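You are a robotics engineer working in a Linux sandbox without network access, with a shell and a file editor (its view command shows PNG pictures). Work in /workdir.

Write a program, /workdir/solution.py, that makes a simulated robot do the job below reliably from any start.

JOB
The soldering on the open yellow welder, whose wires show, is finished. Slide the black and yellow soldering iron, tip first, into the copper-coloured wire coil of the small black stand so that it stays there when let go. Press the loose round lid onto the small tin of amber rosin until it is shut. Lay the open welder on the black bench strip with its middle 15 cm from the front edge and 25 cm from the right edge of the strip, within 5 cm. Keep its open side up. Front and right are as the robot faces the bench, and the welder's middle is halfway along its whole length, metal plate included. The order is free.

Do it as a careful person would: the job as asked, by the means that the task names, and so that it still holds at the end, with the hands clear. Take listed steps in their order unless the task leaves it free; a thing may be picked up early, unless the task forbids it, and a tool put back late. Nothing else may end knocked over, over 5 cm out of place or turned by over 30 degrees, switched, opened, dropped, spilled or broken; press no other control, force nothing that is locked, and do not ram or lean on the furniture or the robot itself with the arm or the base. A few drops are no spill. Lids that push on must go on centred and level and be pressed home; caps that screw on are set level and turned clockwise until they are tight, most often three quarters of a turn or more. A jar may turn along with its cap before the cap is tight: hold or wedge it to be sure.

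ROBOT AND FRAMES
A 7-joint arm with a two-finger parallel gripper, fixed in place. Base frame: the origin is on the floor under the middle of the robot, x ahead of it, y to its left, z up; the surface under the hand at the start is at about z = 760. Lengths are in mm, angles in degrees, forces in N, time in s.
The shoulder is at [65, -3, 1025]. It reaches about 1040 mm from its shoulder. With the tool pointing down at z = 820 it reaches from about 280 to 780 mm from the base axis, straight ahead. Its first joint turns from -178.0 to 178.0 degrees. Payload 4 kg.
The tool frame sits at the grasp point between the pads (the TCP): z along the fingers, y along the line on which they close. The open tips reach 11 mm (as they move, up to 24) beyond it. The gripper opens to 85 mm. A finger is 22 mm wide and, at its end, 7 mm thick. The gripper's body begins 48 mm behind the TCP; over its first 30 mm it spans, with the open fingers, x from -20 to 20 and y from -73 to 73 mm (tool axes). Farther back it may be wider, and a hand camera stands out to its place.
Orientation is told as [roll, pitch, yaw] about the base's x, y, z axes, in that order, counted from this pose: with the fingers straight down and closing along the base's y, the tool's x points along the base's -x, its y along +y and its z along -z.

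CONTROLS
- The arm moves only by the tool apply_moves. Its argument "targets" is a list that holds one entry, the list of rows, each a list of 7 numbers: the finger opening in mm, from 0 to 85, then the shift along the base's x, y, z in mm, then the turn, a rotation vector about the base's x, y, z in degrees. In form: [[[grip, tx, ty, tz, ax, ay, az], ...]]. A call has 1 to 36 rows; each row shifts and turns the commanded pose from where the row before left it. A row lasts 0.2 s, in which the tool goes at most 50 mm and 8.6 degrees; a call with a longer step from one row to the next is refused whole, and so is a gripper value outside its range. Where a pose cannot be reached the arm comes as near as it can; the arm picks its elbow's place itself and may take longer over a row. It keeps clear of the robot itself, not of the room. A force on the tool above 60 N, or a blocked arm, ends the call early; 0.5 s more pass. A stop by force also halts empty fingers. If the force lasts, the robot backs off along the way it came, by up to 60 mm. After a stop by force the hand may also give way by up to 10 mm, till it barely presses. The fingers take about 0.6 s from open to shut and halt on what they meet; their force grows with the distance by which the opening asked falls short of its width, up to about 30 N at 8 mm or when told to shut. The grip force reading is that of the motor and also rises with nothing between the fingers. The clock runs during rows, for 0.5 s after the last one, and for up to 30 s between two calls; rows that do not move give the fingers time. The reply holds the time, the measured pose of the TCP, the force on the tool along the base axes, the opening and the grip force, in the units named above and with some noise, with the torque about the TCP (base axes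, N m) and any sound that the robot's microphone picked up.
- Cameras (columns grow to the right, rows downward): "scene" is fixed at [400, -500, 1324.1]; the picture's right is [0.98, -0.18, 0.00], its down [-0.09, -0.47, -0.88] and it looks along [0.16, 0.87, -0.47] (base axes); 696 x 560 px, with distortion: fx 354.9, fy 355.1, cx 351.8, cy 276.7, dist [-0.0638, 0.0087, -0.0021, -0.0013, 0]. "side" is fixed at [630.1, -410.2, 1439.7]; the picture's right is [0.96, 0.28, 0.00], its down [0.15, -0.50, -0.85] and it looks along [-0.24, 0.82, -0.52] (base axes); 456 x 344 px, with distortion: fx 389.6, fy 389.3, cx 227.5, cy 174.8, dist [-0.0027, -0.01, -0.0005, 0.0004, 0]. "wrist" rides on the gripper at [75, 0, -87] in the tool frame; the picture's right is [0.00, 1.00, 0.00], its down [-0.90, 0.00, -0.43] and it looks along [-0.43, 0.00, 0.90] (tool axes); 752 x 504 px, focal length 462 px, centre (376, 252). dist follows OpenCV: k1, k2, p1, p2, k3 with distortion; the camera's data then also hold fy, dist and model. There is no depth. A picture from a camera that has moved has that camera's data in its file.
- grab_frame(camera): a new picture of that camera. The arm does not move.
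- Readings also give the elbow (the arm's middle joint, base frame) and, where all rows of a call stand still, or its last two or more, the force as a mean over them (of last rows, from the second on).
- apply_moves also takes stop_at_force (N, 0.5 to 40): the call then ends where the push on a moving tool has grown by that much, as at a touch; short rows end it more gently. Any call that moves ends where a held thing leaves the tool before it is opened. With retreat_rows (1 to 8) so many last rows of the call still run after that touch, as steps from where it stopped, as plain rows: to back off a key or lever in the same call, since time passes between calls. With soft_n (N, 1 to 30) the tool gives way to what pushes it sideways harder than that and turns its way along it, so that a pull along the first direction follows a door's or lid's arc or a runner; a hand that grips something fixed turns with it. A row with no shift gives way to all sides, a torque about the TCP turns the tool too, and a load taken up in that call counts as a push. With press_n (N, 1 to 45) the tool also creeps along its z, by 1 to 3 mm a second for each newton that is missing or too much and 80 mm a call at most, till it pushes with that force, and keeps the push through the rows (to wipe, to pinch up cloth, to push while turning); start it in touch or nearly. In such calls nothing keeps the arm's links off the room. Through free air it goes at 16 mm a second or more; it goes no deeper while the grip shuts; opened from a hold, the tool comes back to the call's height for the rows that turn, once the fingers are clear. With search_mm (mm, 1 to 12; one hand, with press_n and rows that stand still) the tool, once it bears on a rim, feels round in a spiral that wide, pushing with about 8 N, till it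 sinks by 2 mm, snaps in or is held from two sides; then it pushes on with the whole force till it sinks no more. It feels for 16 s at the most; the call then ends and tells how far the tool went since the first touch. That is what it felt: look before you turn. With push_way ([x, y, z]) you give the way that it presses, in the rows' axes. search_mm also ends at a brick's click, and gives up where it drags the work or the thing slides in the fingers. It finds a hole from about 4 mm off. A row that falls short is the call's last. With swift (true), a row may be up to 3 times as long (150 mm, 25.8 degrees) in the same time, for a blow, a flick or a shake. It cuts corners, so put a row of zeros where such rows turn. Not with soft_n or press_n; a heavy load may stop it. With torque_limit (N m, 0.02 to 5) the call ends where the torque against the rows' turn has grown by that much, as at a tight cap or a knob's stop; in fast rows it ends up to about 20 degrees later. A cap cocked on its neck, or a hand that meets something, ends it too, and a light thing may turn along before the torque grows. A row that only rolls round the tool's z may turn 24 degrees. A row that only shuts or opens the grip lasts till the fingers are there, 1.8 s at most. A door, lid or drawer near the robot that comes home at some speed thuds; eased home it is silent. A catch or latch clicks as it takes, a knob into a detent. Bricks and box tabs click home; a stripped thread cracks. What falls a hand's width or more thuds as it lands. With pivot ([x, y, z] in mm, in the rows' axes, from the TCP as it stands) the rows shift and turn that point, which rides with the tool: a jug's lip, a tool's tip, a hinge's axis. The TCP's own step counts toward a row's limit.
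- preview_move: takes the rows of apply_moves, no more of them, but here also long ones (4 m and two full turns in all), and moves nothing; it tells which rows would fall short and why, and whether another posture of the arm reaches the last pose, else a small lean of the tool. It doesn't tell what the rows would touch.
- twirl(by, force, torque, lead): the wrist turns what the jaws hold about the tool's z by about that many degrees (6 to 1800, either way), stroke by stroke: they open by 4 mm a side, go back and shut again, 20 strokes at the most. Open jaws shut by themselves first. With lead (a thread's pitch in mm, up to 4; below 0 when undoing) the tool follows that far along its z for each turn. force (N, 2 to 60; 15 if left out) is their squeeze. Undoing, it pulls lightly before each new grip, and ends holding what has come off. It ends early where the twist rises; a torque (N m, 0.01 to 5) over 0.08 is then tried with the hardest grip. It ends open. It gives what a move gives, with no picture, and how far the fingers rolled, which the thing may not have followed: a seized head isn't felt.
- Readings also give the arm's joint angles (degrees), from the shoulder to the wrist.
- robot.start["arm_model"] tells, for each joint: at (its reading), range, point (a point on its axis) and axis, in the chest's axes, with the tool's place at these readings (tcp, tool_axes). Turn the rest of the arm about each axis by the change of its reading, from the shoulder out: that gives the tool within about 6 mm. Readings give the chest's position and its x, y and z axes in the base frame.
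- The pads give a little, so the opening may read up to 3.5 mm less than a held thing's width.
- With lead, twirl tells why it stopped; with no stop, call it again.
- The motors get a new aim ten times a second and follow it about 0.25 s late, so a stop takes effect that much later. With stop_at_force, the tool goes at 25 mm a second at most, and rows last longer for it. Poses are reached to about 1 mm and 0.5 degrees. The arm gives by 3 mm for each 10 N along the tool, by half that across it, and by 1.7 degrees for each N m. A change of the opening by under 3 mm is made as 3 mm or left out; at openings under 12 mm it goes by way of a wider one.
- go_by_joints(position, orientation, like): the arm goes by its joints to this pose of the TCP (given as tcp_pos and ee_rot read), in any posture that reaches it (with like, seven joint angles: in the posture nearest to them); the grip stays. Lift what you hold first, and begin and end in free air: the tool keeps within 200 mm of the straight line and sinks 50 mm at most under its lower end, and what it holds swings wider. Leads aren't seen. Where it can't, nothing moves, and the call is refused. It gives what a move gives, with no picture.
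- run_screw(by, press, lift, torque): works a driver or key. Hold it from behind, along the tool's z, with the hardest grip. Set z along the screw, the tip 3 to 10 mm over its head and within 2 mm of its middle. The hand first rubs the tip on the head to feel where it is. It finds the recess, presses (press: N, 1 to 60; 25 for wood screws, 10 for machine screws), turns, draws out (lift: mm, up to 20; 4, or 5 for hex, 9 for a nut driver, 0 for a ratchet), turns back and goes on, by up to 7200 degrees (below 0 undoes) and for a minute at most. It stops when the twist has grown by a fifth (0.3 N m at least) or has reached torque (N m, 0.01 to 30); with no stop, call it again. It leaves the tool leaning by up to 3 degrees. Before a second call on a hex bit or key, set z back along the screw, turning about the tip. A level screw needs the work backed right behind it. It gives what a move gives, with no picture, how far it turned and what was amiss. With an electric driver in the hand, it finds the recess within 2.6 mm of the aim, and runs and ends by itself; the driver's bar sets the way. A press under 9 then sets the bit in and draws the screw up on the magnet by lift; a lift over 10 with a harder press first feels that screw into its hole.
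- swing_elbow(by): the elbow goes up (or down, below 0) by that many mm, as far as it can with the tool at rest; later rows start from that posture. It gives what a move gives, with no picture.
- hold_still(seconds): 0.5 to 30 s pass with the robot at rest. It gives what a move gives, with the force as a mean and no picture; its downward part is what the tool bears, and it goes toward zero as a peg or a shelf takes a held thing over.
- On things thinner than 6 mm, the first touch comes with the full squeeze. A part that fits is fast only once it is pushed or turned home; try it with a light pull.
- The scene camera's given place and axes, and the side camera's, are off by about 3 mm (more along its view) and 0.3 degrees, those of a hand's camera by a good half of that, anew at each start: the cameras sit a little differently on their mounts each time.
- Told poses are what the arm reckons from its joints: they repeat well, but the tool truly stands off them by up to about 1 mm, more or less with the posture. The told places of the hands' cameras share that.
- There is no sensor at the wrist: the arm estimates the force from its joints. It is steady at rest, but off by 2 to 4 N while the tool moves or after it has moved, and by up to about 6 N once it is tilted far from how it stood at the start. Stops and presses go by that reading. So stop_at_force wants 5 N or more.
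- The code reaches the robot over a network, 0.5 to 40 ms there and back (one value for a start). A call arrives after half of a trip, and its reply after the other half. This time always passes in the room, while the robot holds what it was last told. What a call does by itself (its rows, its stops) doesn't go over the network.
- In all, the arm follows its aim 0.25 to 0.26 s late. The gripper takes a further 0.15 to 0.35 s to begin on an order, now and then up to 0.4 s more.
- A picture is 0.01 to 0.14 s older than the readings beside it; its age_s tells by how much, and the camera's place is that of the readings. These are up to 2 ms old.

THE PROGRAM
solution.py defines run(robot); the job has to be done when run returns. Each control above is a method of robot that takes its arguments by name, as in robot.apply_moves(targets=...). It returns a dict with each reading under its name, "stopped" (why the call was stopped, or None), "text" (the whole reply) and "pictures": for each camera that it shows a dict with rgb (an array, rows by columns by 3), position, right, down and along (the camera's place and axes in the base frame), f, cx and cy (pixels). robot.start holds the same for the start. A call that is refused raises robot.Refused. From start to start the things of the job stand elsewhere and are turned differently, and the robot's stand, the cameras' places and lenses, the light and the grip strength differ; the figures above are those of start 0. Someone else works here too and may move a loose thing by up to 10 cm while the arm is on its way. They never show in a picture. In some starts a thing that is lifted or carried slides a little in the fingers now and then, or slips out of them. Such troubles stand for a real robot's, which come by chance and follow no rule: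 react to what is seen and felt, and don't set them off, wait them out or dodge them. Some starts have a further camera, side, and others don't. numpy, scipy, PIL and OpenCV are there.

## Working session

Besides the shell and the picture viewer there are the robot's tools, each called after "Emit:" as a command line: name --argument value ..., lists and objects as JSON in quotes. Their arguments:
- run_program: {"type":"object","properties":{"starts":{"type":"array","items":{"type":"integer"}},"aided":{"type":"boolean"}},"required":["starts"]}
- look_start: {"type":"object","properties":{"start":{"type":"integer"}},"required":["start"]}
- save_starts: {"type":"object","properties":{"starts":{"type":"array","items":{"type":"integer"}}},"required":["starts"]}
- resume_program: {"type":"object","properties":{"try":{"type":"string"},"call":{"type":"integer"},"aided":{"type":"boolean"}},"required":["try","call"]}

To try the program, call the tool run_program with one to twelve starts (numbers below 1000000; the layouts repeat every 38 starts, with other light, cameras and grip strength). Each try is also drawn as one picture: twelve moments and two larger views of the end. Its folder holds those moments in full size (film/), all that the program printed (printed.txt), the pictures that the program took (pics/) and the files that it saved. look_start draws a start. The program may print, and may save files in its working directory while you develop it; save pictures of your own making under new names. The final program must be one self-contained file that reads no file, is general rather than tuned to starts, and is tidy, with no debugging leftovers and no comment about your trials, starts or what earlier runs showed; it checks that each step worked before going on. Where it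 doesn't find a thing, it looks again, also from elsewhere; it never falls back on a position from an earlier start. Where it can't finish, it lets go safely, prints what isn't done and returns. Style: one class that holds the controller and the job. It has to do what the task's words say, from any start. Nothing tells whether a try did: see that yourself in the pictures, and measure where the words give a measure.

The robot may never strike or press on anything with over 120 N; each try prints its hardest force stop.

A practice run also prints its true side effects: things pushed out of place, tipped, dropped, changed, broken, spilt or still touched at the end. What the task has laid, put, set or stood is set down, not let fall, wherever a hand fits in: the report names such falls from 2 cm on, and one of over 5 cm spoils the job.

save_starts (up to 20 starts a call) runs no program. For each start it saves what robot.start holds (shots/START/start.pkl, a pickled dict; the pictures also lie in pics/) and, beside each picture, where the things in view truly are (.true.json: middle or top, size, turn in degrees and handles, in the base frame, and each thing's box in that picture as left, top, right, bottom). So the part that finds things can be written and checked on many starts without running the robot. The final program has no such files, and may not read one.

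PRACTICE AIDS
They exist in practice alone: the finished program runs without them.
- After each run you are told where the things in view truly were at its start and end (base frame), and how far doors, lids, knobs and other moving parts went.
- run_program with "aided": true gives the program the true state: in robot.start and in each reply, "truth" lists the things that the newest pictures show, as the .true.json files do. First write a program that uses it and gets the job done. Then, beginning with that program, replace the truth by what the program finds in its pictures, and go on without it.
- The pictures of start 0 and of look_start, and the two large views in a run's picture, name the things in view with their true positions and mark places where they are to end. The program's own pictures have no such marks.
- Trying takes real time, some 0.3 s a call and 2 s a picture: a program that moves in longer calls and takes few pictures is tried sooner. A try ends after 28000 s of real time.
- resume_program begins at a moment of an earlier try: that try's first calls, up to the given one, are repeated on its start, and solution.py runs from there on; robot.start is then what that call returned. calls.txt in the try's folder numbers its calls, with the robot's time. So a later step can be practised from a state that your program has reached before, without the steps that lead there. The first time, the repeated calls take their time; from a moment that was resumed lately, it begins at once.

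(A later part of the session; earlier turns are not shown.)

Emit:
run_program --starts '[5,0,14,17]' --aided true

```text
start 5: the program ran to its end; ended at 140 s after 55 calls; force stops 0; side effects: welder is still touched; picture: runs/017_start5/film.png
truly, at the start (base frame, mm): soldering iron middle [462.0, 290.0, 773.0], turned 54.0 degrees; iron stand coil top [318.0, 530.0, 795.0], turned -136.0 degrees; rosin tin middle [210.0, 637.0, 770.0], turned -119.0 degrees; open welder middle [646.0, 330.0, 786.0], turned -34.0 degrees; black bench strip top [187.0, 527.0, 760.0], turned -45.0 degrees; rosin tin lid middle [56.0, 580.0, 764.0], turned -45.0 degrees; iron stand middle [297.0, 509.0, 804.0], turned -45.0 degrees
truly, at the end (base frame, mm): soldering iron middle [462.0, 290.0, 773.0], turned 54.0 degrees; iron stand coil top [318.0, 530.0, 795.0], turned -136.0 degrees; rosin tin middle [210.0, 637.0, 770.0], turned -119.0 degrees; open welder middle [647.0, 331.0, 807.0], turned -34.0 degrees; black bench strip top [187.0, 527.0, 760.0], turned -45.0 degrees; solder wire middle [660.0, 431.0, 761.0], turned -45.0 degrees; short screw middle [650.0, 482.0, 762.0], turned -31.0 degrees; nut middle [763.0, 414.0, 761.0], turned -149.0 degrees; nut middle [768.0, 409.0, 761.0], turned -112.0 degrees; nut middle [776.0, 407.0, 761.0], turned 1.0 degrees; stripped cord end middle [690.0, 242.0, 763.0], turned 162.0 degrees; long bolt middle [786.0, 404.0, 763.0], turned -154.0 degrees; long bolt middle [802.0, 385.0, 763.0], turned -105.0 degrees; long bolt middle [807.0, 371.0, 763.0], turned 75.0 degrees; cord tail middle [745.0, 233.0, 766.0]; clamp ring middle [835.0, 409.0, 768.0], turned -71.0 degrees

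start 0: the program ran to its end; ended at 144 s after 55 calls; force stops 0; side effects: welder is still touched; picture: runs/017_start0/film.png
truly, at the start (base frame, mm): soldering iron middle [462.0, 290.0, 773.0], turned 54.0 degrees; iron stand coil top [318.0, 530.0, 795.0], turned -136.0 degrees; rosin tin middle [125.0, 513.0, 770.0], turned -166.0 degrees; open welder middle [646.0, 330.0, 786.0], turned -34.0 degrees; black bench strip top [187.0, 527.0, 760.0], turned -45.0 degrees; iron stand middle [297.0, 509.0, 804.0], turned -45.0 degrees; short screw middle [484.0, 477.0, 762.0], turned -25.0 degrees; long-nose pliers middle [516.0, 564.0, 766.0], turned 10.0 degrees; heater plate middle [322.0, 664.0, 771.0], turned -47.0 degrees; pliers handle middle [488.0, 587.0, 766.0], turned to 0.0 degrees (shut 0.0, open 28.0); rosin tin lid middle [57.0, 580.0, 764.0], turned -45.0 degrees
truly, at the end (base frame, mm): soldering iron middle [462.0, 290.0, 773.0], turned 54.0 degrees; iron stand coil top [318.0, 530.0, 795.0], turned -136.0 degrees; rosin tin middle [125.0, 513.0, 770.0], turned -166.0 degrees; open welder middle [647.0, 330.0, 808.0], turned -34.0 degrees; black bench strip top [187.0, 527.0, 760.0], turned -45.0 degrees; solder wire middle [661.0, 431.0, 761.0], turned -45.0 degrees; short screw middle [650.0, 482.0, 762.0], turned -31.0 degrees; nut middle [760.0, 412.0, 761.0], turned -139.0 degrees; nut middle [765.0, 407.0, 761.0], turned -110.0 degrees; stripped cord end middle [690.0, 241.0, 763.0], turned 162.0 degrees; long bolt middle [786.0, 403.0, 763.0], turned -154.0 degrees; long bolt middle [802.0, 385.0, 763.0], turned -105.0 degrees; long bolt middle [807.0, 370.0, 763.0], turned 74.0 degrees; cord tail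 middle [745.0, 232.0, 766.0]; clamp ring middle [835.0, 409.0, 768.0], turned -71.0 degrees; small screwdriver middle [770.0, 483.0, 765.0], turned -169.0 degrees
truly, parts that move: pliers handle turns from 0 (shut) to 28 (open) degrees: 0 at the start, 0 to 0 on the way, 0 at the end

start 14: the program ran to its end; ended at 142 s after 55 calls; force stops 0; side effects: welder is still touched; picture: runs/017_start14/film.png
truly, at the start (base frame, mm): soldering iron middle [462.0, 290.0, 773.0], turned 54.0 degrees; iron stand coil top [318.0, 530.0, 795.0], turned -136.0 degrees; rosin tin middle [214.0, 637.0, 770.0], turned -19.0 degrees; open welder middle [646.0, 330.0, 786.0], turned -34.0 degrees; black bench strip top [187.0, 527.0, 760.0], turned -45.0 degrees; rosin tin lid middle [56.0, 580.0, 764.0], turned -45.0 degrees; iron stand middle [297.0, 509.0, 804.0], turned -45.0 degrees; heater plate middle [322.0, 664.0, 771.0], turned -47.0 degrees
truly, at the end (base frame, mm): soldering iron middle [462.0, 290.0, 773.0], turned 54.0 degrees; iron stand coil top [318.0, 530.0, 795.0], turned -136.0 degrees; rosin tin middle [214.0, 637.0, 770.0], turned -19.0 degrees; open welder middle [646.0, 331.0, 808.0], turned -34.0 degrees; black bench strip top [187.0, 527.0, 760.0], turned -45.0 degrees; solder wire middle [660.0, 431.0, 761.0], turned -45.0 degrees; short screw middle [650.0, 482.0, 762.0], turned -32.0 degrees; housing screw middle [602.0, 492.0, 762.0], turned 42.0 degrees; nut middle [763.0, 414.0, 761.0], turned -149.0 degrees; nut middle [768.0, 408.0, 761.0], turned -112.0 degrees; nut middle [776.0, 407.0, 761.0], turned 1.0 degrees; long bolt middle [786.0, 404.0, 763.0], turned -154.0 degrees; long bolt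 middle [802.0, 385.0, 763.0], turned -105.0 degrees; long bolt middle [807.0, 371.0, 763.0], turned 74.0 degrees; cord tail middle [745.0, 233.0, 766.0]; clamp ring middle [835.0, 409.0, 768.0], turned -71.0 degrees

start 17: the program ran to its end; ended at 142 s after 55 calls; force stops 0; side effects: welder is still touched; picture: runs/017_start17/film.png
truly, at the start (base frame, mm): soldering iron middle [497.0, 255.0, 773.0], turned 54.0 degrees; iron stand coil top [354.0, 495.0, 795.0], turned -136.0 degrees; rosin tin middle [189.0, 663.0, 770.0], turned 43.0 degrees; open welder middle [681.0, 294.0, 786.0], turned -34.0 degrees; black bench strip top [223.0, 492.0, 760.0], turned -45.0 degrees; stripped cord end middle [726.0, 206.0, 763.0], turned 162.0 degrees
truly, at the end (base frame, mm): soldering iron middle [497.0, 255.0, 773.0], turned 54.0 degrees; iron stand coil top [354.0, 495.0, 795.0], turned -136.0 degrees; rosin tin middle [189.0, 663.0, 770.0], turned 43.0 degrees; open welder middle [681.0, 295.0, 809.0], turned -34.0 degrees; black bench strip top [223.0, 492.0, 760.0], turned -45.0 degrees; solder wire middle [696.0, 396.0, 761.0], turned -45.0 degrees; short screw middle [685.0, 447.0, 762.0], turned -32.0 degrees; nut middle [799.0, 379.0, 761.0], turned -149.0 degrees; nut middle [804.0, 373.0, 761.0], turned -112.0 degrees; nut middle [812.0, 371.0, 761.0], turned 1.0 degrees; stripped cord end middle [726.0, 206.0, 763.0], turned 162.0 degrees; long bolt middle [821.0, 368.0, 763.0], turned -154.0 degrees; long bolt middle [837.0, 350.0, 763.0], turned -105.0 degrees; long bolt middle [842.0, 336.0, 763.0], turned 74.0 degrees; cord tail middle [781.0, 197.0, 766.0]; clamp ring middle [871.0, 374.0, 768.0],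 turned -71.0 degrees
```

```bash
cd /workdir/runs; for r in 017*; do echo $r $(cat $r/log.txt); done
```

```text
017_start0 pre 786.0 0 | open 786.0 0 0 0 0 0 0 0 0 0 0 0 0 0 0 0 0 0 0 0 0 0 0 0 0 0 0 | soft 808.0 0 0 0 0 0 0 0 0 17 53 33 0 0 0 |
017_start14 pre 786.0 0 | open 786.0 0 0 0 0 0 0 0 0 0 0 0 0 0 0 0 0 0 0 0 0 0 0 0 0 0 0 | soft 808.0 0 0 0 0 0 0 0 0 0 0 0 0 0 0 |
017_start17 pre 786.0 0 | open 786.0 0 0 0 0 0 0 0 0 0 0 0 0 0 0 0 0 0 0 0 0 0 0 0 0 0 0 | soft 809.0 0 0 0 0 0 0 0 0 0 0 0 0 0 0 |
017_start5 pre 786.0 0 | open 786.0 0 0 0 0 0 0 0 0 0 0 0 0 0 0 0 0 0 0 0 0 0 0 0 0 0 0 | soft 807.0 2 0 0 0 0 0 0 0 0 0 0 0 0 0 |
```

```bash
cd /workdir/dev; wc -l main.py; sed -n 1,330p main.py
```

```text
994 main.py
"""Shut the rosin tin, stow the soldering iron and lay the open welder on the bench strip.

Everything is found with the wrist camera: colour patterns give rough places, and outlines
fitted to the picture's edges give exact ones. The pose of a thing is the array
[x, y, z, azimuth, elevation] of its origin and its long axis, in mm and degrees.
"""
import itertools

import cv2
import numpy as np
from scipy.ndimage import gaussian_filter1d, map_coordinates
from scipy.optimize import least_squares
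from scipy.spatial.distance import cdist
from scipy.spatial.transform import Rotation

X, Y, UP = np.eye(3)
BENCH = 760.0


# ---------------------------------------------------------------- geometry

def unit(vector):
    return vector / np.linalg.norm(vector)


def heading(azimuth):
    return np.array([np.cos(np.radians(azimuth)), np.sin(np.radians(azimuth)), 0.0])


def azimuth_of(vector):
    return np.degrees(np.arctan2(vector[1], vector[0]))


def wrap(angle):
    return (angle + 180) % 360 - 180


def apart(a, b):
    """Level distance between two points or poses."""
    return np.hypot(a[0] - b[0], a[1] - b[1])


def ramp(value, low, high):
    return np.clip((value - low) / (high - low), 0, 1)


def axes_of(pose):
    """Axes of one pose, or of an array of poses."""
    return Rotation.from_euler("ZY", pose[..., 3:] * [1, -1], degrees=True).as_matrix()


def placed(pose, points):
    """Points of a thing's own frame in the base frame."""
    return pose[:3] + np.asarray(points) @ axes_of(pose).T


def hand_axes(azimuth, tilt):
    """Tool axes with the camera towards azimuth and the fingers swung that way by tilt."""
    return axes_of(np.array([0, 0, 0, azimuth, tilt])) * [1, -1, -1]


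def lattice(*values):
    return np.array(list(itertools.product(*values)), float)


def arc(centre, first, second, radius, start=0, end=354, count=60):
    angles = np.radians(np.linspace(start, end, count))[:, None]
    return centre + radius * (np.cos(angles) * first + np.sin(angles) * second)


def facing(pose, eye):
    """A thing's long axis, the direction across it towards the eye, and the third one."""
    along = axes_of(pose)[:, 0]
    side = unit(np.cross(along, eye - pose[:3]))
    return along, np.cross(side, along), side


# ---------------------------------------------------------------- the robot

SHOULDER = np.array([60.0, 0.0, 1025.0])
WRIST_TO_TCP = 309.5
WRIST_REACH = 726.0
FINGER_SHADE = np.array([[160, 300], [222, 300], [232, 378], [170, 504], [0, 504], [0, 440]])
PAD_EDGES = [np.linspace([x, side * y0, z0], [x, side * y1, z1], 12)
             for side in (-1, 1)
             for x, y0, z0, y1, z1 in ((11, 44.13, -24, 44.13, 4), (11, 49.24, -24, 49.24, 4),
                                       (11, 45, 7.86, 48.5, 7.86), (11, 45, -26.16, 48.5, -26.16),
                                       (-11, 42.64, -22, 42.64, 2))]


def hand_points(opening):
    """Points on the fingers, the knuckles and the camera, in the tool frame."""
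    y = opening / 2 + 4
    return np.vstack([lattice((-10, 0, 10), (-y, y), (14, 0, -14, -28)),
                      lattice((-18, 0, 18), np.linspace(-y - 26, y + 26, 9), (-48, -70)),
                      lattice((50, 70, 90), (-40, -20, 0, 20, 40), (-78,))])


# ---------------------------------------------------------------- the things
# Origins: the middle of the lid's top and of the tin's rim; the iron's axis where the yellow
# meets the collar (x to the tip); the middle of the coil's mouth (x into the coil); the
# middle of the welder's outline (x from the metal plate to the handle).

LID_RADIUS, TIN_RADIUS, SHUT_HEIGHT = 32.1, 30.0, 23.0
LID_GRIP, SIGHT_BEHIND, SIGHT_ABOVE = 9.5, 48.0, 38.0
IRON_TIP, IRON_COLLAR, IRON_GRIP = 103.5, 15.5, -37.0
COIL_SLOPE = -35.0
WELDER_AXIS = 28.5
GOAL_FROM_FRONT, GOAL_FROM_RIGHT = 150.0, 250.0

# Height of the origin and elevation of the long axis when the thing rests on the bench.
RESTING = {"lid": (8.0, 0.0), "tin": (20.0, 0.0), "iron": (13.0, 1.6),
           "stand": (76.0, COIL_SLOPE), "welder": (26.0, 0.0)}


def disc(radius, z=0.0):
    """Points just inside and just outside of a level circle."""
    return [np.vstack([arc(z * UP, X, Y, radius + way * gap, 0, 337.5, 16) for gap in (2, 6)])
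            for way in (-1, 1)]


def band(x0, x1, half0, half1, y=0.0, z=0.0, bulge=0.0, ends=(0, 1)):
    """Points just inside and just outside of a tapering band along x, flat or bulging."""
    sets = []
    for way in (-1, 1):
        points = []
        for gap in (2 * way, 4.5 * way):
            for k in np.linspace(0.15, 0.85, 2 + int((x1 - x0) / 25)):
                half = half0 + k * (half1 - half0) + gap
                points += [(x0 + k * (x1 - x0), y + side * half, z) for side in (-1, 1)]
            for end in ends:
                x, half = ((x0 - gap, half0), (x1 + gap, half1))[end]
                points += [(x, y + k * half, z + 0.9 * bulge * half) for k in (-0.4, 0.4)]
        sets.append(np.array(points))
    return sets


# A pattern lists (colour, points that have it, points that do not).
PATTERNS = {
    "lid": [("pale", disc(LID_RADIUS)[0], disc(LID_RADIUS + 1, -4)[1])],
    "tin": [("amber", disc(28, -3)[0], disc(TIN_RADIUS)[1])],
    "iron": [("yellow", *band(-25.6, 0, 9.7, 13, bulge=1)),
             ("yellow", *band(-82, -62, 10, 10.5, bulge=1)),
             ("bronze", *band(20, IRON_TIP, 5.8, 4.8, ends=(1,)))],
    "stand": [("copper", arc(X, UP, Y, 12.5, 0, 337.5, 16),
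               np.vstack([arc(-X, UP, Y, radius, 80, 280, 9) for radius in (18, 22)])),
              ("copper", *band(12, 72, 12.3, 8.3, bulge=1, ends=(1,)))],
    "welder": [("yellow", *band(5, 52, 59.5, 59.5, y=-1.5, z=1)),
               ("yellow", *band(56, 157, 16, 16, y=WELDER_AXIS, z=6, ends=(1,))),
               ("dark", lattice((-4,), range(4, 56, 7), (23,)),
                lattice((-34, 26), range(4, 56, 7), (6,))),
               ("light", lattice((-115, -80, -65), (18, 28, 38), (-5,)),
                lattice((-133, -131, -98, -96), (27, 29), (-6,)))],
}


def circle_outline(radius):
    return lambda pose, eye: [placed(pose, arc(0, X, Y, radius))]


def iron_outline(pose, eye):
    """The borders of the yellow bands, the flanks of handle and shaft, and the tip."""
    along, front, side = facing(pose, eye)
    curves = [arc(pose[:3] + x * along, front, side, radius, -65, 65, 20)
              for x, radius in ((0, 12.8), (-25.6, 10.35), (-61.95, 10.5))]
    for x0, x1, radius, count in ((-68, -64, 10.5, 4), (-24, -17, 10.35, 6), (-4, -1.5, 12.8, 4),
                                  (28, 66, 5.3, 16), (85, 92, 4.5, 4)):
        graze = np.degrees(np.arccos(radius / ((eye - pose[:3]) @ front)))
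        for point in arc(pose[:3], front, side, radius, -graze, graze, 2):
            curves.append(np.linspace(point + x0 * along, point + x1 * along, count))
    nose = pose[:3] + (IRON_TIP - 2.7) * along
    return curves + [arc(nose, unit(np.cross(side, nose - eye)), side, 2.7, -50, 50, 9)]


def mouth_outline(pose, eye):
    """The edges of the ring at the mouth of the coil."""
    along, front, side = facing(pose, eye)
    return [arc(pose[:3], front, side, 15.4, 60, 300, 40), arc(pose[:3], front, side, 9.1, count=40),
            arc(pose[:3] + 4.8 * along, front, side, 15.4, -80, 80, 20)]


# The outline of a thing, and the picture channels in which it shows.
OUTLINES = {"lid": (circle_outline(LID_RADIUS), ("grey",)),
            "tin": (circle_outline(TIN_RADIUS), ("grey",)),
            "iron": (iron_outline, ("warmth",)),
            "stand": (mouth_outline, ("grey", "warmth"))}


class BenchJob:
    """The controller and the job. A step that does not work raises RuntimeError."""

    def __init__(self, robot):
        self.robot = robot
        self.opening = 85.0
        self.camera_shift = np.zeros(3)     # correction of the wrist camera's place, tool frame
        self.strip = None                   # (azimuth to the back, front edge, back edge)
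        self.right_edge = None
        self.seen = {}                      # name: pose in which it was last seen or left
        self.held = None                    # name of the thing in the fingers
        self.grasp = None                   # the tool's place and axes in the held thing's frame
        self.snapped = False
        self.lid_state = "loose"            # after a press: "home" or "jammed"
        self.lid_offsets = itertools.cycle([(0, 0), (0, 0), (1, 0), (-1, 0), (0, 1), (0, -1)])
        self.note(robot.start)

    # ------------------------------------------------------------ pictures

    def view_of(self, picture):
        """A picture as colour maps, balanced on its dark parts, with its camera's data."""
        rgb = picture["rgb"].astype(np.float32)
        grey = rgb.mean(2)
        low, high = np.percentile(grey, (5, 25))
        rgb /= rgb[(grey >= low) & (grey <= high)].mean(0)
        red, green, blue = cv2.split(cv2.GaussianBlur(rgb, (0, 0), 1.0))
        level = (red + green + blue) / 3
        redness = (red - green) / (red + green + 0.2)
        light, yellow = ramp(level, 2.0, 2.8), ramp(green - blue, 0.6, 1.2)
        amber = ramp(red - blue, 0.8, 1.6) * ramp(redness, 0.04, 0.10)
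        copper = (1 - yellow) * ramp(redness, 0.05, 0.11)
        clear = np.ones(grey.shape, np.float32)
        cv2.fillPoly(clear, [FINGER_SHADE.astype(np.int32)], 0)
        return dict(
            eye=picture["position"] + self.axes @ self.camera_shift, tcp=self.tcp, tool=self.axes,
            axes=np.column_stack([picture["right"], picture["down"], picture["along"]]),
            focal=picture["f"], centre=np.array([picture["cx"], picture["cy"]]) - 0.5,
            clear=clear * clear[:, ::-1], grey=rgb.mean(2), warmth=rgb[..., 0] - rgb[..., 2],
            light=light, dark=1 - ramp(level, 1.6, 2.6), yellow=yellow, amber=amber,
            pale=light * (1 - amber) * (1 - ramp(green - blue, 1.4, 2.0)),
            bronze=(1 - yellow) * ramp(redness, 0.02, 0.06),
            copper=cv2.morphologyEx(copper, cv2.MORPH_CLOSE, np.ones((7, 7), np.uint8)))

    def look(self):
        return self.view_of(self.robot.grab_frame(camera="wrist")["pictures"]["wrist"])

    @staticmethod
    def pixels(view, points):
        local = (points - view["eye"]) @ view["axes"]
        return view["centre"] + view["focal"] * local[..., :2] / np.maximum(local[..., 2:], 1.0)

    @staticmethod
    def sample(image, pixels, outside=0.0):
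        return map_coordinates(image, [pixels[..., 1], pixels[..., 0]], order=1, cval=outside)

    def colour_at(self, views, colour, points):
        """The mean of a colour map over the views that show each point; NaN where none does."""
        total = weight = 0.0
        for view in views:
            pixels = self.pixels(view, points)
            clear = self.sample(view["clear"], pixels)
            total, weight = total + clear * self.sample(view[colour], pixels), weight + clear
        return total / np.where(weight > 0.5, weight, np.nan)

    def search(self, views, name, centre, radius):
        """The best pose of a thing resting on the bench near centre, or None."""
        cell, border = 3.0, 56
        height, elevation = RESTING[name]
        size = 2 * int(radius / cell) + 1
        offsets = cell * (np.arange(size + 2 * border) - size // 2 - border)
        ground = np.stack(np.meshgrid(centre[0] + offsets, centre[1] + offsets, BENCH + height,
                                      indexing="ij"), -1)[:, :, 0]
        layers = {}

        def mean_map(colour, points):
            total = np.zeros((size, size), np.float32)
            for i, j, k in np.round(points / [cell, cell, 6]).astype(int) + [border, border, 0]:
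                if (colour, k) not in layers:
                    layers[colour, k] = np.nan_to_num(self.colour_at(views, colour, ground + 6 * k * UP))
                total += layers[colour, k][i:i + size, j:j + size]
            return total / len(points)

        best, best_score = None, 0.0
        for azimuth in (0,) if name in ("lid", "tin") else range(0, 360, 5):
            turn = axes_of(np.array([0, 0, 0, azimuth, elevation])).T
            score = np.prod([np.maximum(mean_map(colour, inside @ turn)
                                        - mean_map(colour, outside @ turn), 0.01)
                             for colour, inside, outside in PATTERNS[name]], axis=0)
            i, j = np.unravel_index(score.argmax(), score.shape)
            if score[i, j] > best_score:
                best_score = score[i, j]
                best = np.r_[ground[i + border, j + border], azimuth, elevation]
        pose, score = self.match(views, name, best, (4, 4, 0, 5, 0))
        self.last_score = score
        return pose if score > 0.42 else None

    def match(self, views, name, pose, spans):
        """The pose near the given one that suits the pattern best, and its score from 0 to 1.

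        The spans bound the change forwards, sideways, upwards, in azimuth and in elevation.
        """
        level = axes_of(pose * [1, 1, 1, 1, 0])
        for scale in (1, 0.4, 0.15):
            steps = lattice(*[np.linspace(-span, span, 7) * scale if span else (0,) for span in spans])
            poses = pose + np.hstack([steps[:, :3] @ level.T, steps[:, 3:]])
            turns = axes_of(poses).transpose(0, 2, 1)
            contrasts = []
            for colour, *sets in PATTERNS[name]:
                values = [self.colour_at(views, colour, poses[:, None, :3] + points @ turns)
                          for points in sets]
                inside, outside = [np.nansum(v, 1) / np.maximum(np.isfinite(v).sum(1), v.shape[1] / 3)
                                   for v in values]
                if np.isfinite(values[0][len(poses) // 2]).mean() > 0.3:
                    contrasts.append(np.maximum(inside - outside, 0.01))
            if 2 * len(contrasts) < len(PATTERNS[name]):
                return pose, 0.0
            scores = np.prod(contrasts, axis=0) ** (1 / len(contrasts))
            pose = poses[scores >= 0.995 * scores.max()].mean(0)
        return pose, scores.max()

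    def traced(self, view, curves):
        """The points of the curves in the picture, with their tangents and normals."""
        lines = [self.pixels(view, curve) for curve in curves]
        tangents = np.vstack([np.gradient(line, axis=0) for line in lines])
        tangents /= np.linalg.norm(tangents, axis=1, keepdims=True) + 1e-9
        return np.vstack(lines), tangents, tangents[:, ::-1] * [-1, 1]

    def edge_scores(self, view, curves, shifts):
        """For each shift of the curves, how strong the edges are on which they then lie."""
        normals = self.traced(view, curves)[2]
        down, right = np.gradient(cv2.GaussianBlur(view["grey"], (0, 0), 1.2))
        pixels = self.pixels(view, np.vstack(curves) + shifts[:, None])
        slope = self.sample(right, pixels) * normals[:, 0] + self.sample(down, pixels) * normals[:, 1]
        return np.minimum(np.abs(slope), 0.18).mean(1)

    def edges_near(self, view, channels, curves, reach):
        """For each point of the curves: the edge within reach pixels, its normal and weight."""
        points, tangents, normals = self.traced(view, curves)
        offsets = np.arange(-reach - 1, reach + 1.1, 0.5)
        probes = points[:, None] + offsets[:, None] * normals[:, None]
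        energy = 0.0
        for channel in channels:
```

```bash
cd /workdir/dev; sed -n 330,700p main.py
```

```text
        for channel in channels:
            profile = np.mean([self.sample(view[channel], probes + k * tangents[:, None], np.nan)
                               for k in (-1.5, 0, 1.5)], axis=0)
            energy = energy + gaussian_filter1d(profile, 1.5, order=1, mode="nearest") ** 2
        slope = np.nan_to_num(np.sqrt(energy))
        peak = (slope * np.exp(-0.5 * (offsets / reach) ** 2))[:, 2:-2].argmax(1) + 2
        before, at, after = (slope[np.arange(len(points)), peak + k] for k in (-1, 0, 1))
        fine = np.clip((before - after) / np.minimum(before - 2 * at + after, -1e-9), -2, 2) / 4
        return points + (offsets[peak] + fine)[:, None] * normals, normals, np.minimum(at / 0.045, 1)

    def misses(self, view, curves, edges):
        found, normals, weights = edges
        return ((self.pixels(view, np.vstack(curves)) - found) * normals).sum(1) * weights

    def fit(self, views, name, guess, doubt, reaches=(10, 6, 3, 2, 2)):
        """Fit a thing's outline; doubt tells how far each number of the guess may be off.

        Returns the pose and the share of the visible outline that lies on an edge.
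        """
        outline, channels = OUTLINES[name]

        def errors(pose, edges):
            return np.concatenate([self.misses(view, outline(pose, view["eye"]), found)
                                   for view, found in zip(views, edges)])

        def cost(pose, edges, scale):
            error = errors(pose, edges) / scale
            return np.r_[np.sign(error) * np.sqrt(np.log1p(error ** 2)), (pose - guess) / doubt]

        pose = guess
        for reach in reaches:
            edges = [self.edges_near(view, channels, outline(pose, view["eye"]), reach) for view in views]
            pose = least_squares(cost, pose, args=(edges, reach / 4), max_nfev=30).x
        weights = np.concatenate([found[2] for found in edges])
        hits = (weights > 0.8) & (np.abs(errors(pose, edges)) < 1.0)
        return pose, hits.sum() / max((weights > 0).sum(), len(weights) / 2)

    def fit_circle(self, view, name, guess):
        """Fit the lid's top or the tin's rim, level at the guessed height and near the guess."""
        shifts = lattice(*[np.arange(-14, 14, 0.35)] * 2, (0,))
        shift = shifts[self.edge_scores(view, OUTLINES[name][0](guess, view["eye"]), shifts).argmax()]
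        return self.fit([view], name, guess + np.r_[shift, 0, 0], (3, 3, 0.1, 0.01, 0.01), (2, 2))

    def calibrate(self, views):
        """Correct the wrist camera's place by where the open finger pads show."""
        pads = [[view["tcp"] + edge @ view["tool"].T for edge in PAD_EDGES] for view in views]
        shifts = lattice(*[np.arange(-span, span, 0.6) for span in (5.5, 5.5, 7)])
        scores = sum(self.edge_scores(view, curves, -shifts @ view["tool"].T)
                     for view, curves in zip(views, pads))
        shift = shifts[scores.argmax()]

        def shifted(by):
            return [dict(view, eye=view["eye"] + view["tool"] @ by) for view in views]

        def errors(by, edges):
            return np.concatenate([self.misses(*each) for each in zip(shifted(by), pads, edges)])

        for _ in range(2):
            edges = [self.edges_near(view, ("grey",), curves, 2) for view, curves in zip(shifted(shift), pads)]
            shift = least_squares(errors, shift, args=(edges,), loss="soft_l1", f_scale=0.3).x
        self.camera_shift = shift

    # ------------------------------------------------------------ motion

    @staticmethod
    def require(condition, trouble):
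        if not condition:
            raise RuntimeError(trouble)

    def note(self, reply):
        """Take over the readings of a reply."""
        self.tcp = np.array(reply["tcp_pos"], float)
        self.axes = Rotation.from_euler("xyz", reply["ee_rot"], degrees=True).as_matrix() * [-1, 1, -1]
        self.aim = self.tcp, self.axes
        self.width = reply["gripper_width"]
        self.snapped |= "snap" in str(reply.get("heard"))
        return reply

    def run_rows(self, rows, **options):
        rows = [[float(value) for value in (self.opening, *row)] for row in rows]
        return self.note(self.robot.apply_moves(targets=[rows], **options))

    @staticmethod
    def change(start, end):
        """The shift and the turn from one tool pose to another."""
        return np.r_[end[0] - start[0], Rotation.from_matrix(end[1] @ start[1].T).as_rotvec(degrees=True)]

    def move(self, tcp, axes, step=40.0, touch=None):
        """Go in a straight line. With touch (N), stop at a touch; tells whether there was one."""
        change = self.change(self.aim, (tcp, axes))
        count = 1 + int(max(np.linalg.norm(change[:3]) / step, np.linalg.norm(change[3:]) / 7.5))
        rows = [change / count] * count + [np.zeros(6)]
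        options = {"stop_at_force": touch} if touch else {}
        for first in range(0, len(rows), 36):
            reply = self.run_rows(rows[first:first + 36], **options)
            self.check_hold(reply)
            if "robot's body" in str(reply["stopped"]) and step > 6:
                # Slower rows give the elbow time to swing aside.
                return self.move(tcp, axes, step / 3, touch)
            if reply["stopped"]:
                self.require(touch, "the arm met something")
                return True
        miss = self.change((tcp, axes), self.aim)
        if any(key.startswith("out of reach") for key in reply):
            self.aim = tcp, axes
            self.require(np.linalg.norm(miss) < 4, "a pose was out of reach")
        elif np.linalg.norm(miss) < 2.5:
            # Most of a small miss is the arm's scatter rather than an offset of the commanded pose.
            self.aim = tcp + miss[:3] / 3, Rotation.from_rotvec(miss[3:] / 3, degrees=True).as_matrix() @ axes
        return False

    def feel(self, tcp, axes, step):
        """Move until a touch. The force reading jumps as the arm sets off, so it has to repeat."""
        return self.move(tcp, axes, step, touch=7) and self.move(tcp, axes, min(step, 2), touch=11)

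    def settle(self, tcp, axes, tolerance):
        """Trim the pose until the TCP is over the given one to within the tolerance."""
        for _ in range(8):
            self.move(tcp, axes, 15)
            if apart(tcp, self.tcp) < tolerance and abs(tcp[2] - self.tcp[2]) < 1:
                break

    def rise(self, height):
        if self.tcp[2] < BENCH + height - 5:
            self.move(np.r_[self.tcp[:2], BENCH + height], self.axes, 25)

    def press_down(self, force, rows):
        self.run_rows(np.zeros((rows, 6)), press_n=force, push_way=[0, 0, -1])

    def set_opening(self, opening):
        self.opening = opening
        self.run_rows(np.zeros((1, 6)))

    def reachable(self, *poses):
        rows = [[float(value) for value in (self.opening, *self.change(start, end))]
                for start, end in zip((self.aim, *poses), poses)]
        return not self.robot.preview_move(targets=[rows]).get("would fall short")

    @staticmethod
    def wrist_offset(tcp, axes):
        return tcp - WRIST_TO_TCP * axes[:, 2] - SHOULDER

    def look_from(self, eye, azimuth, tilt):
        """Take a picture from about there, with the elbow up and away from the post on the left."""
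        axes = hand_axes(azimuth, tilt)
        tcp = eye - axes @ [75, 0, -87]
        wrist = self.wrist_offset(tcp, axes)
        outward, radius = azimuth_of(wrist), np.hypot(*wrist[:2])
        farthest = np.sqrt((WRIST_REACH - 25) ** 2 - wrist[2] ** 2)
        tcp = tcp + heading(outward) * (np.clip(radius, 240, farthest) - radius)
        if self.opening < 85:
            self.set_opening(85)
        if self.tcp[2] < BENCH + 150:
            inward = -heading(azimuth_of(self.tcp - SHOULDER))
            stretched = np.linalg.norm(self.wrist_offset(self.tcp, self.axes)) > 650
            self.move(np.r_[self.tcp[:2], BENCH + 170] + 40 * stretched * inward, self.axes)
        angles = Rotation.from_matrix(axes * [-1, 1, -1]).as_euler("xyz", degrees=True)
        lean = max(outward - 65, 0)
        posture = np.r_[outward - 1.5 * lean, 15 + 0.4 * lean, -1.5 * lean, 100, 0, 50, wrap(azimuth - outward)]
        try:
            reply = self.note(self.robot.go_by_joints(position=tcp.tolist(), orientation=angles.tolist(),
                                                      like=posture.tolist()))
            self.require(not reply["stopped"], "the arm met something")
            self.run_rows(np.zeros((1, 6)))
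        except self.robot.Refused:
            self.move(tcp, axes, 25)
        return self.look()

    # ------------------------------------------------------------ finding things

    def on_bench(self, right, back, height=0.0):
        """The point so far to the right of the robot and behind the strip's front edge."""
        azimuth, front, _ = self.strip
        return right * heading(azimuth - 90) + (front + back) * heading(azimuth) + (BENCH + height) * UP

    def find_strip(self, views):
        """The strip as two long parallel edges with the dark between them, or None."""
        cell = 3.0
        span = np.arange(-1000, 1000, cell)
        ground = np.stack(np.meshgrid(span, span, BENCH, indexing="ij"), -1)[:, :, 0]
        grey = np.log(np.clip(self.colour_at(views, "grey", ground), 0.9, 3))
        slopes = np.nan_to_num(np.stack(np.gradient(grey), -1))
        strong = np.linalg.norm(slopes, axis=-1) > 0.1
        points, slopes = ground[strong][:, :2], slopes[strong]
        best, best_score = None, 10.0
        for azimuth in np.arange(-135, 135, 0.25):
            normal = heading(azimuth)[:2]
            steps = np.histogram(points @ normal, 330, (0, 330 * cell), weights=slopes @ normal)[0]
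            steps = np.convolve(steps, [1, 1.1, 1], "same")
            front = steps[:220].argmin()
            back = front + 50 + steps[front + 50:front + 135].argmax()
            score = np.sqrt(max(-steps[front], 0) * max(steps[back], 0))
            if score > best_score:
                best, best_score = (azimuth, cell * (front + 0.5), cell * (back + 0.5)), score
        self.last_score = best_score
        return best

    def find_right_edge(self):
        """Look along the strip at a slant, so that it hides the dark frame below its end."""
        azimuth, front, back = self.strip
        for start in (60, 160, 280, -100):
            view = self.look_from(self.on_bench(start, (back - front) / 2, 340), azimuth - 70, 55)
            rights = np.arange(start + 120, start + 620, 2.0)
            ground = np.array([self.on_bench(rights[:, None], behind)
                               for behind in np.linspace(15, back - front - 15, 40)])
            grey = np.log(np.clip(self.colour_at([view], "grey", ground), 0.5, 3))
            steps = np.nan_to_num(grey[:, 4:] - grey[:, :-4])
            across = np.percentile(steps, 45, axis=0)
            self.last_score = across.max()
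            if across.max() > 0.2:
                first = np.argmax(across > max(0.2, 0.4 * across.max()))
                return rights[first + 2 + across[first:first + 6].argmax()]
        raise RuntimeError("the right edge of the strip was not found")

    def survey(self, behind, stagger=0.0):
        """Look along the bench and note where the things of the job lie."""
        azimuth, views = self.strip[0], []
        for right in (240, 25, -190, -405):
            eye = self.on_bench(right + stagger, behind, 440)
            views.append(self.look_from(eye, azimuth + wrap(azimuth_of(eye) - azimuth) / 3, 28))
        for name in ("lid", "tin", "iron", "stand", "welder"):
            pose = self.search(views, name, self.on_bench(-90, 180), 680)
            if pose is not None:
                self.seen[name] = pose
        return views

    def find_bench(self):
        """Find the strip and the things and calibrate the camera, unless that has been done."""
        if self.camera_shift.any():
            return
        start, views = azimuth_of(self.tcp - SHOULDER), []
        for turn, radius in ((0, 500), (-30, 540), (30, 540), (-70, 500), (70, 500)):
            eye = np.r_[SHOULDER[:2], BENCH + 440] + radius * heading(start + turn)
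            views.append(self.look_from(eye, start + turn, 24))
            self.strip = self.find_strip(views)
            if self.strip is not None:
                break
        self.require(self.strip is not None, "the black strip was not found")
        views = self.survey(130)
        self.strip = self.find_strip(views) or self.strip
        self.calibrate(views)

    def look_at(self, point, lean=6.0, height=310.0):
        """A picture of a place; lean moves the camera from above it towards the front."""
        azimuth = self.strip[0] + wrap(azimuth_of(point) - self.strip[0]) / 3
        eye = np.r_[point[:2], BENCH + height] - height * np.tan(np.radians(lean)) * heading(azimuth)
        return self.look_from(eye, azimuth, lean + 18)

    def locate(self, name):
        """Look closely at a thing where it was last seen, else search the bench for it."""
        for behind in (None, 260, 130, 340) if name == "welder" else (None, 50, 130, 240):
            if behind is not None:
                self.survey(behind, 0 if behind == 130 else 70)
            for lean in (6, 14, -6):
                if name not in self.seen:
                    break
                view = self.look_at(self.seen[name], lean)
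                pose = self.search([view], name, self.seen[name], 170)
                if pose is not None:
                    centred = apart(pose, self.seen[name]) < 35
                    self.seen[name] = pose
                    if centred:
                        return pose, view
            self.seen.pop(name, None)
        raise RuntimeError(f"the {name} was not found")

    # ------------------------------------------------------------ handling things

    @staticmethod
    def points_of(name, pose):
        return placed(pose, np.vstack([inside for _, inside, _ in PATTERNS[name]]))

    def clearance(self, points, *ignored):
        """The distance from these points to the nearest other thing of the job."""
        return min([cdist(points, self.points_of(name, pose)).min()
                    for name, pose in self.seen.items() if name not in ignored], default=np.inf)

    def room(self, tcp, axes, *ignored):
        """The clearance of the hand in this tool pose."""
        return self.clearance(tcp + hand_points(self.opening) @ axes.T, *ignored)

    def choose(self, poses, *ignored):
        """The first of these tool poses that is clear of other things and can be come down to."""
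        for tcp, axes in sorted(poses, key=lambda pose: -min(self.room(*pose, *ignored), 18)):
            if (self.room(tcp, axes, *ignored) > 6 and np.linalg.norm(self.wrist_offset(tcp, axes)) < WRIST_REACH
                    and self.reachable((tcp + 60 * UP, axes), (tcp, axes))):
                return tcp, axes
        raise RuntimeError(f"the hand cannot get at the {ignored[0]}")

    def hover(self, tcp, axes, above):
        """Bring the empty hand over a tool pose, keeping above the things on the bench."""
        self.move(np.r_[tcp[:2], max(BENCH + 125, tcp[2] + above)], axes)
        self.move(tcp + above * UP, axes, 25)

    def take(self, name, pose, tcp, axes, widths):
        """Come down round a thing and grip it; its width tells whether that worked."""
        self.feel(tcp, axes, 5)
        self.require(self.tcp[2] < tcp[2] + 3, f"a finger came down on something at the {name}")
        self.set_opening(0)
        self.require(widths[0] < self.width < widths[1], f"the fingers missed the {name}")
        self.held, self.held_width, self.seen[name] = name, self.width, pose
        self.hold_as(pose)

    def hold_as(self, pose):
        """Note that the held thing now has this pose."""
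        inverse = axes_of(pose).T
        self.grasp = inverse @ (self.tcp - pose[:3]), inverse @ self.axes

    def held_pose(self):
        axes = self.axes @ self.grasp[1].T
        return np.r_[self.tcp - axes @ self.grasp[0], azimuth_of(axes[:, 0]),
                     np.degrees(np.arcsin(axes[2, 0]))]

    def tool_for(self, pose, lift=0.0):
        """The tool pose that gives the held thing this pose, or one so much higher."""
        return placed(pose, self.grasp[0]) + lift * UP, axes_of(pose) @ self.grasp[1]

    def carry(self, pose, lift=0.0, step=20.0):
        self.move(*self.tool_for(pose, lift), step)

    def check_hold(self, reply):
        if self.held and (self.width < self.held_width - 8 or "left the tool" in str(reply["stopped"])):
            name, self.held = self.held, None
            self.seen[name] = np.r_[self.held_pose()[:2], self.seen[name][2:]]
            raise RuntimeError(f"the {name} slipped out of the fingers")

    def release(self):
        self.held = None
        self.set_opening(min(85, self.width + 28))
        self.move(self.tcp + 55 * UP, self.axes, 15)

    def free_place(self, name, wanted):
        """The resting pose on the strip nearest to the wanted one that is clear of other things."""
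        azimuth, front, back = self.strip
        height, elevation = RESTING[name]
        for shift in sorted(lattice(*[range(-240, 241, 20)] * 2), key=np.linalg.norm):
            pose = np.r_[wanted[:2] + shift, BENCH + height, wanted[3], elevation]
            points = self.points_of(name, pose)
            depths = points @ heading(azimuth)
            if (front + 25 < depths.min() and depths.max() < back - 10 and 400 < apart(pose, SHOULDER) < 690
                    and self.clearance(points, name) > 45):
                return pose
        return np.r_[wanted[:2], BENCH + height, wanted[3], elevation]

    def lay_down(self, pose):
        """Carry the held thing over a resting pose, lower it until it touches, and let go."""
        self.carry(pose, max(self.held_pose()[2] - pose[2], 15))
        self.feel(*self.tool_for(pose, -1.5), 4)
        self.seen[self.held] = pose
        self.release()

    def let_go(self):
        """After a step that failed: set down what is held and take the hand away."""
        try:
            if self.held:
                self.lay_down(self.free_place(self.held, self.seen[self.held]))
        except (RuntimeError, self.robot.Refused):
            if self.held:
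                self.feel(np.r_[self.tcp[:2], BENCH + 15], self.axes, 5)
                self.release()
        self.rise(100)

    # ------------------------------------------------------------ the tin

    def poses_over(self, centre, depth, tilts):
        """Tool poses that put the finger ends, depth beyond the TCP, round or on a point."""
        outward, poses = azimuth_of(centre - SHOULDER), []
        for tilt, turn in itertools.product(tilts, (0, -30, 30, -60, 60, -90, 90)):
            axes = hand_axes(outward + turn, tilt)
            poses.append((centre - axes @ [-min(tilt / 2, 8), 0, depth] + tilt / 15 * UP, axes))
        return poses
```

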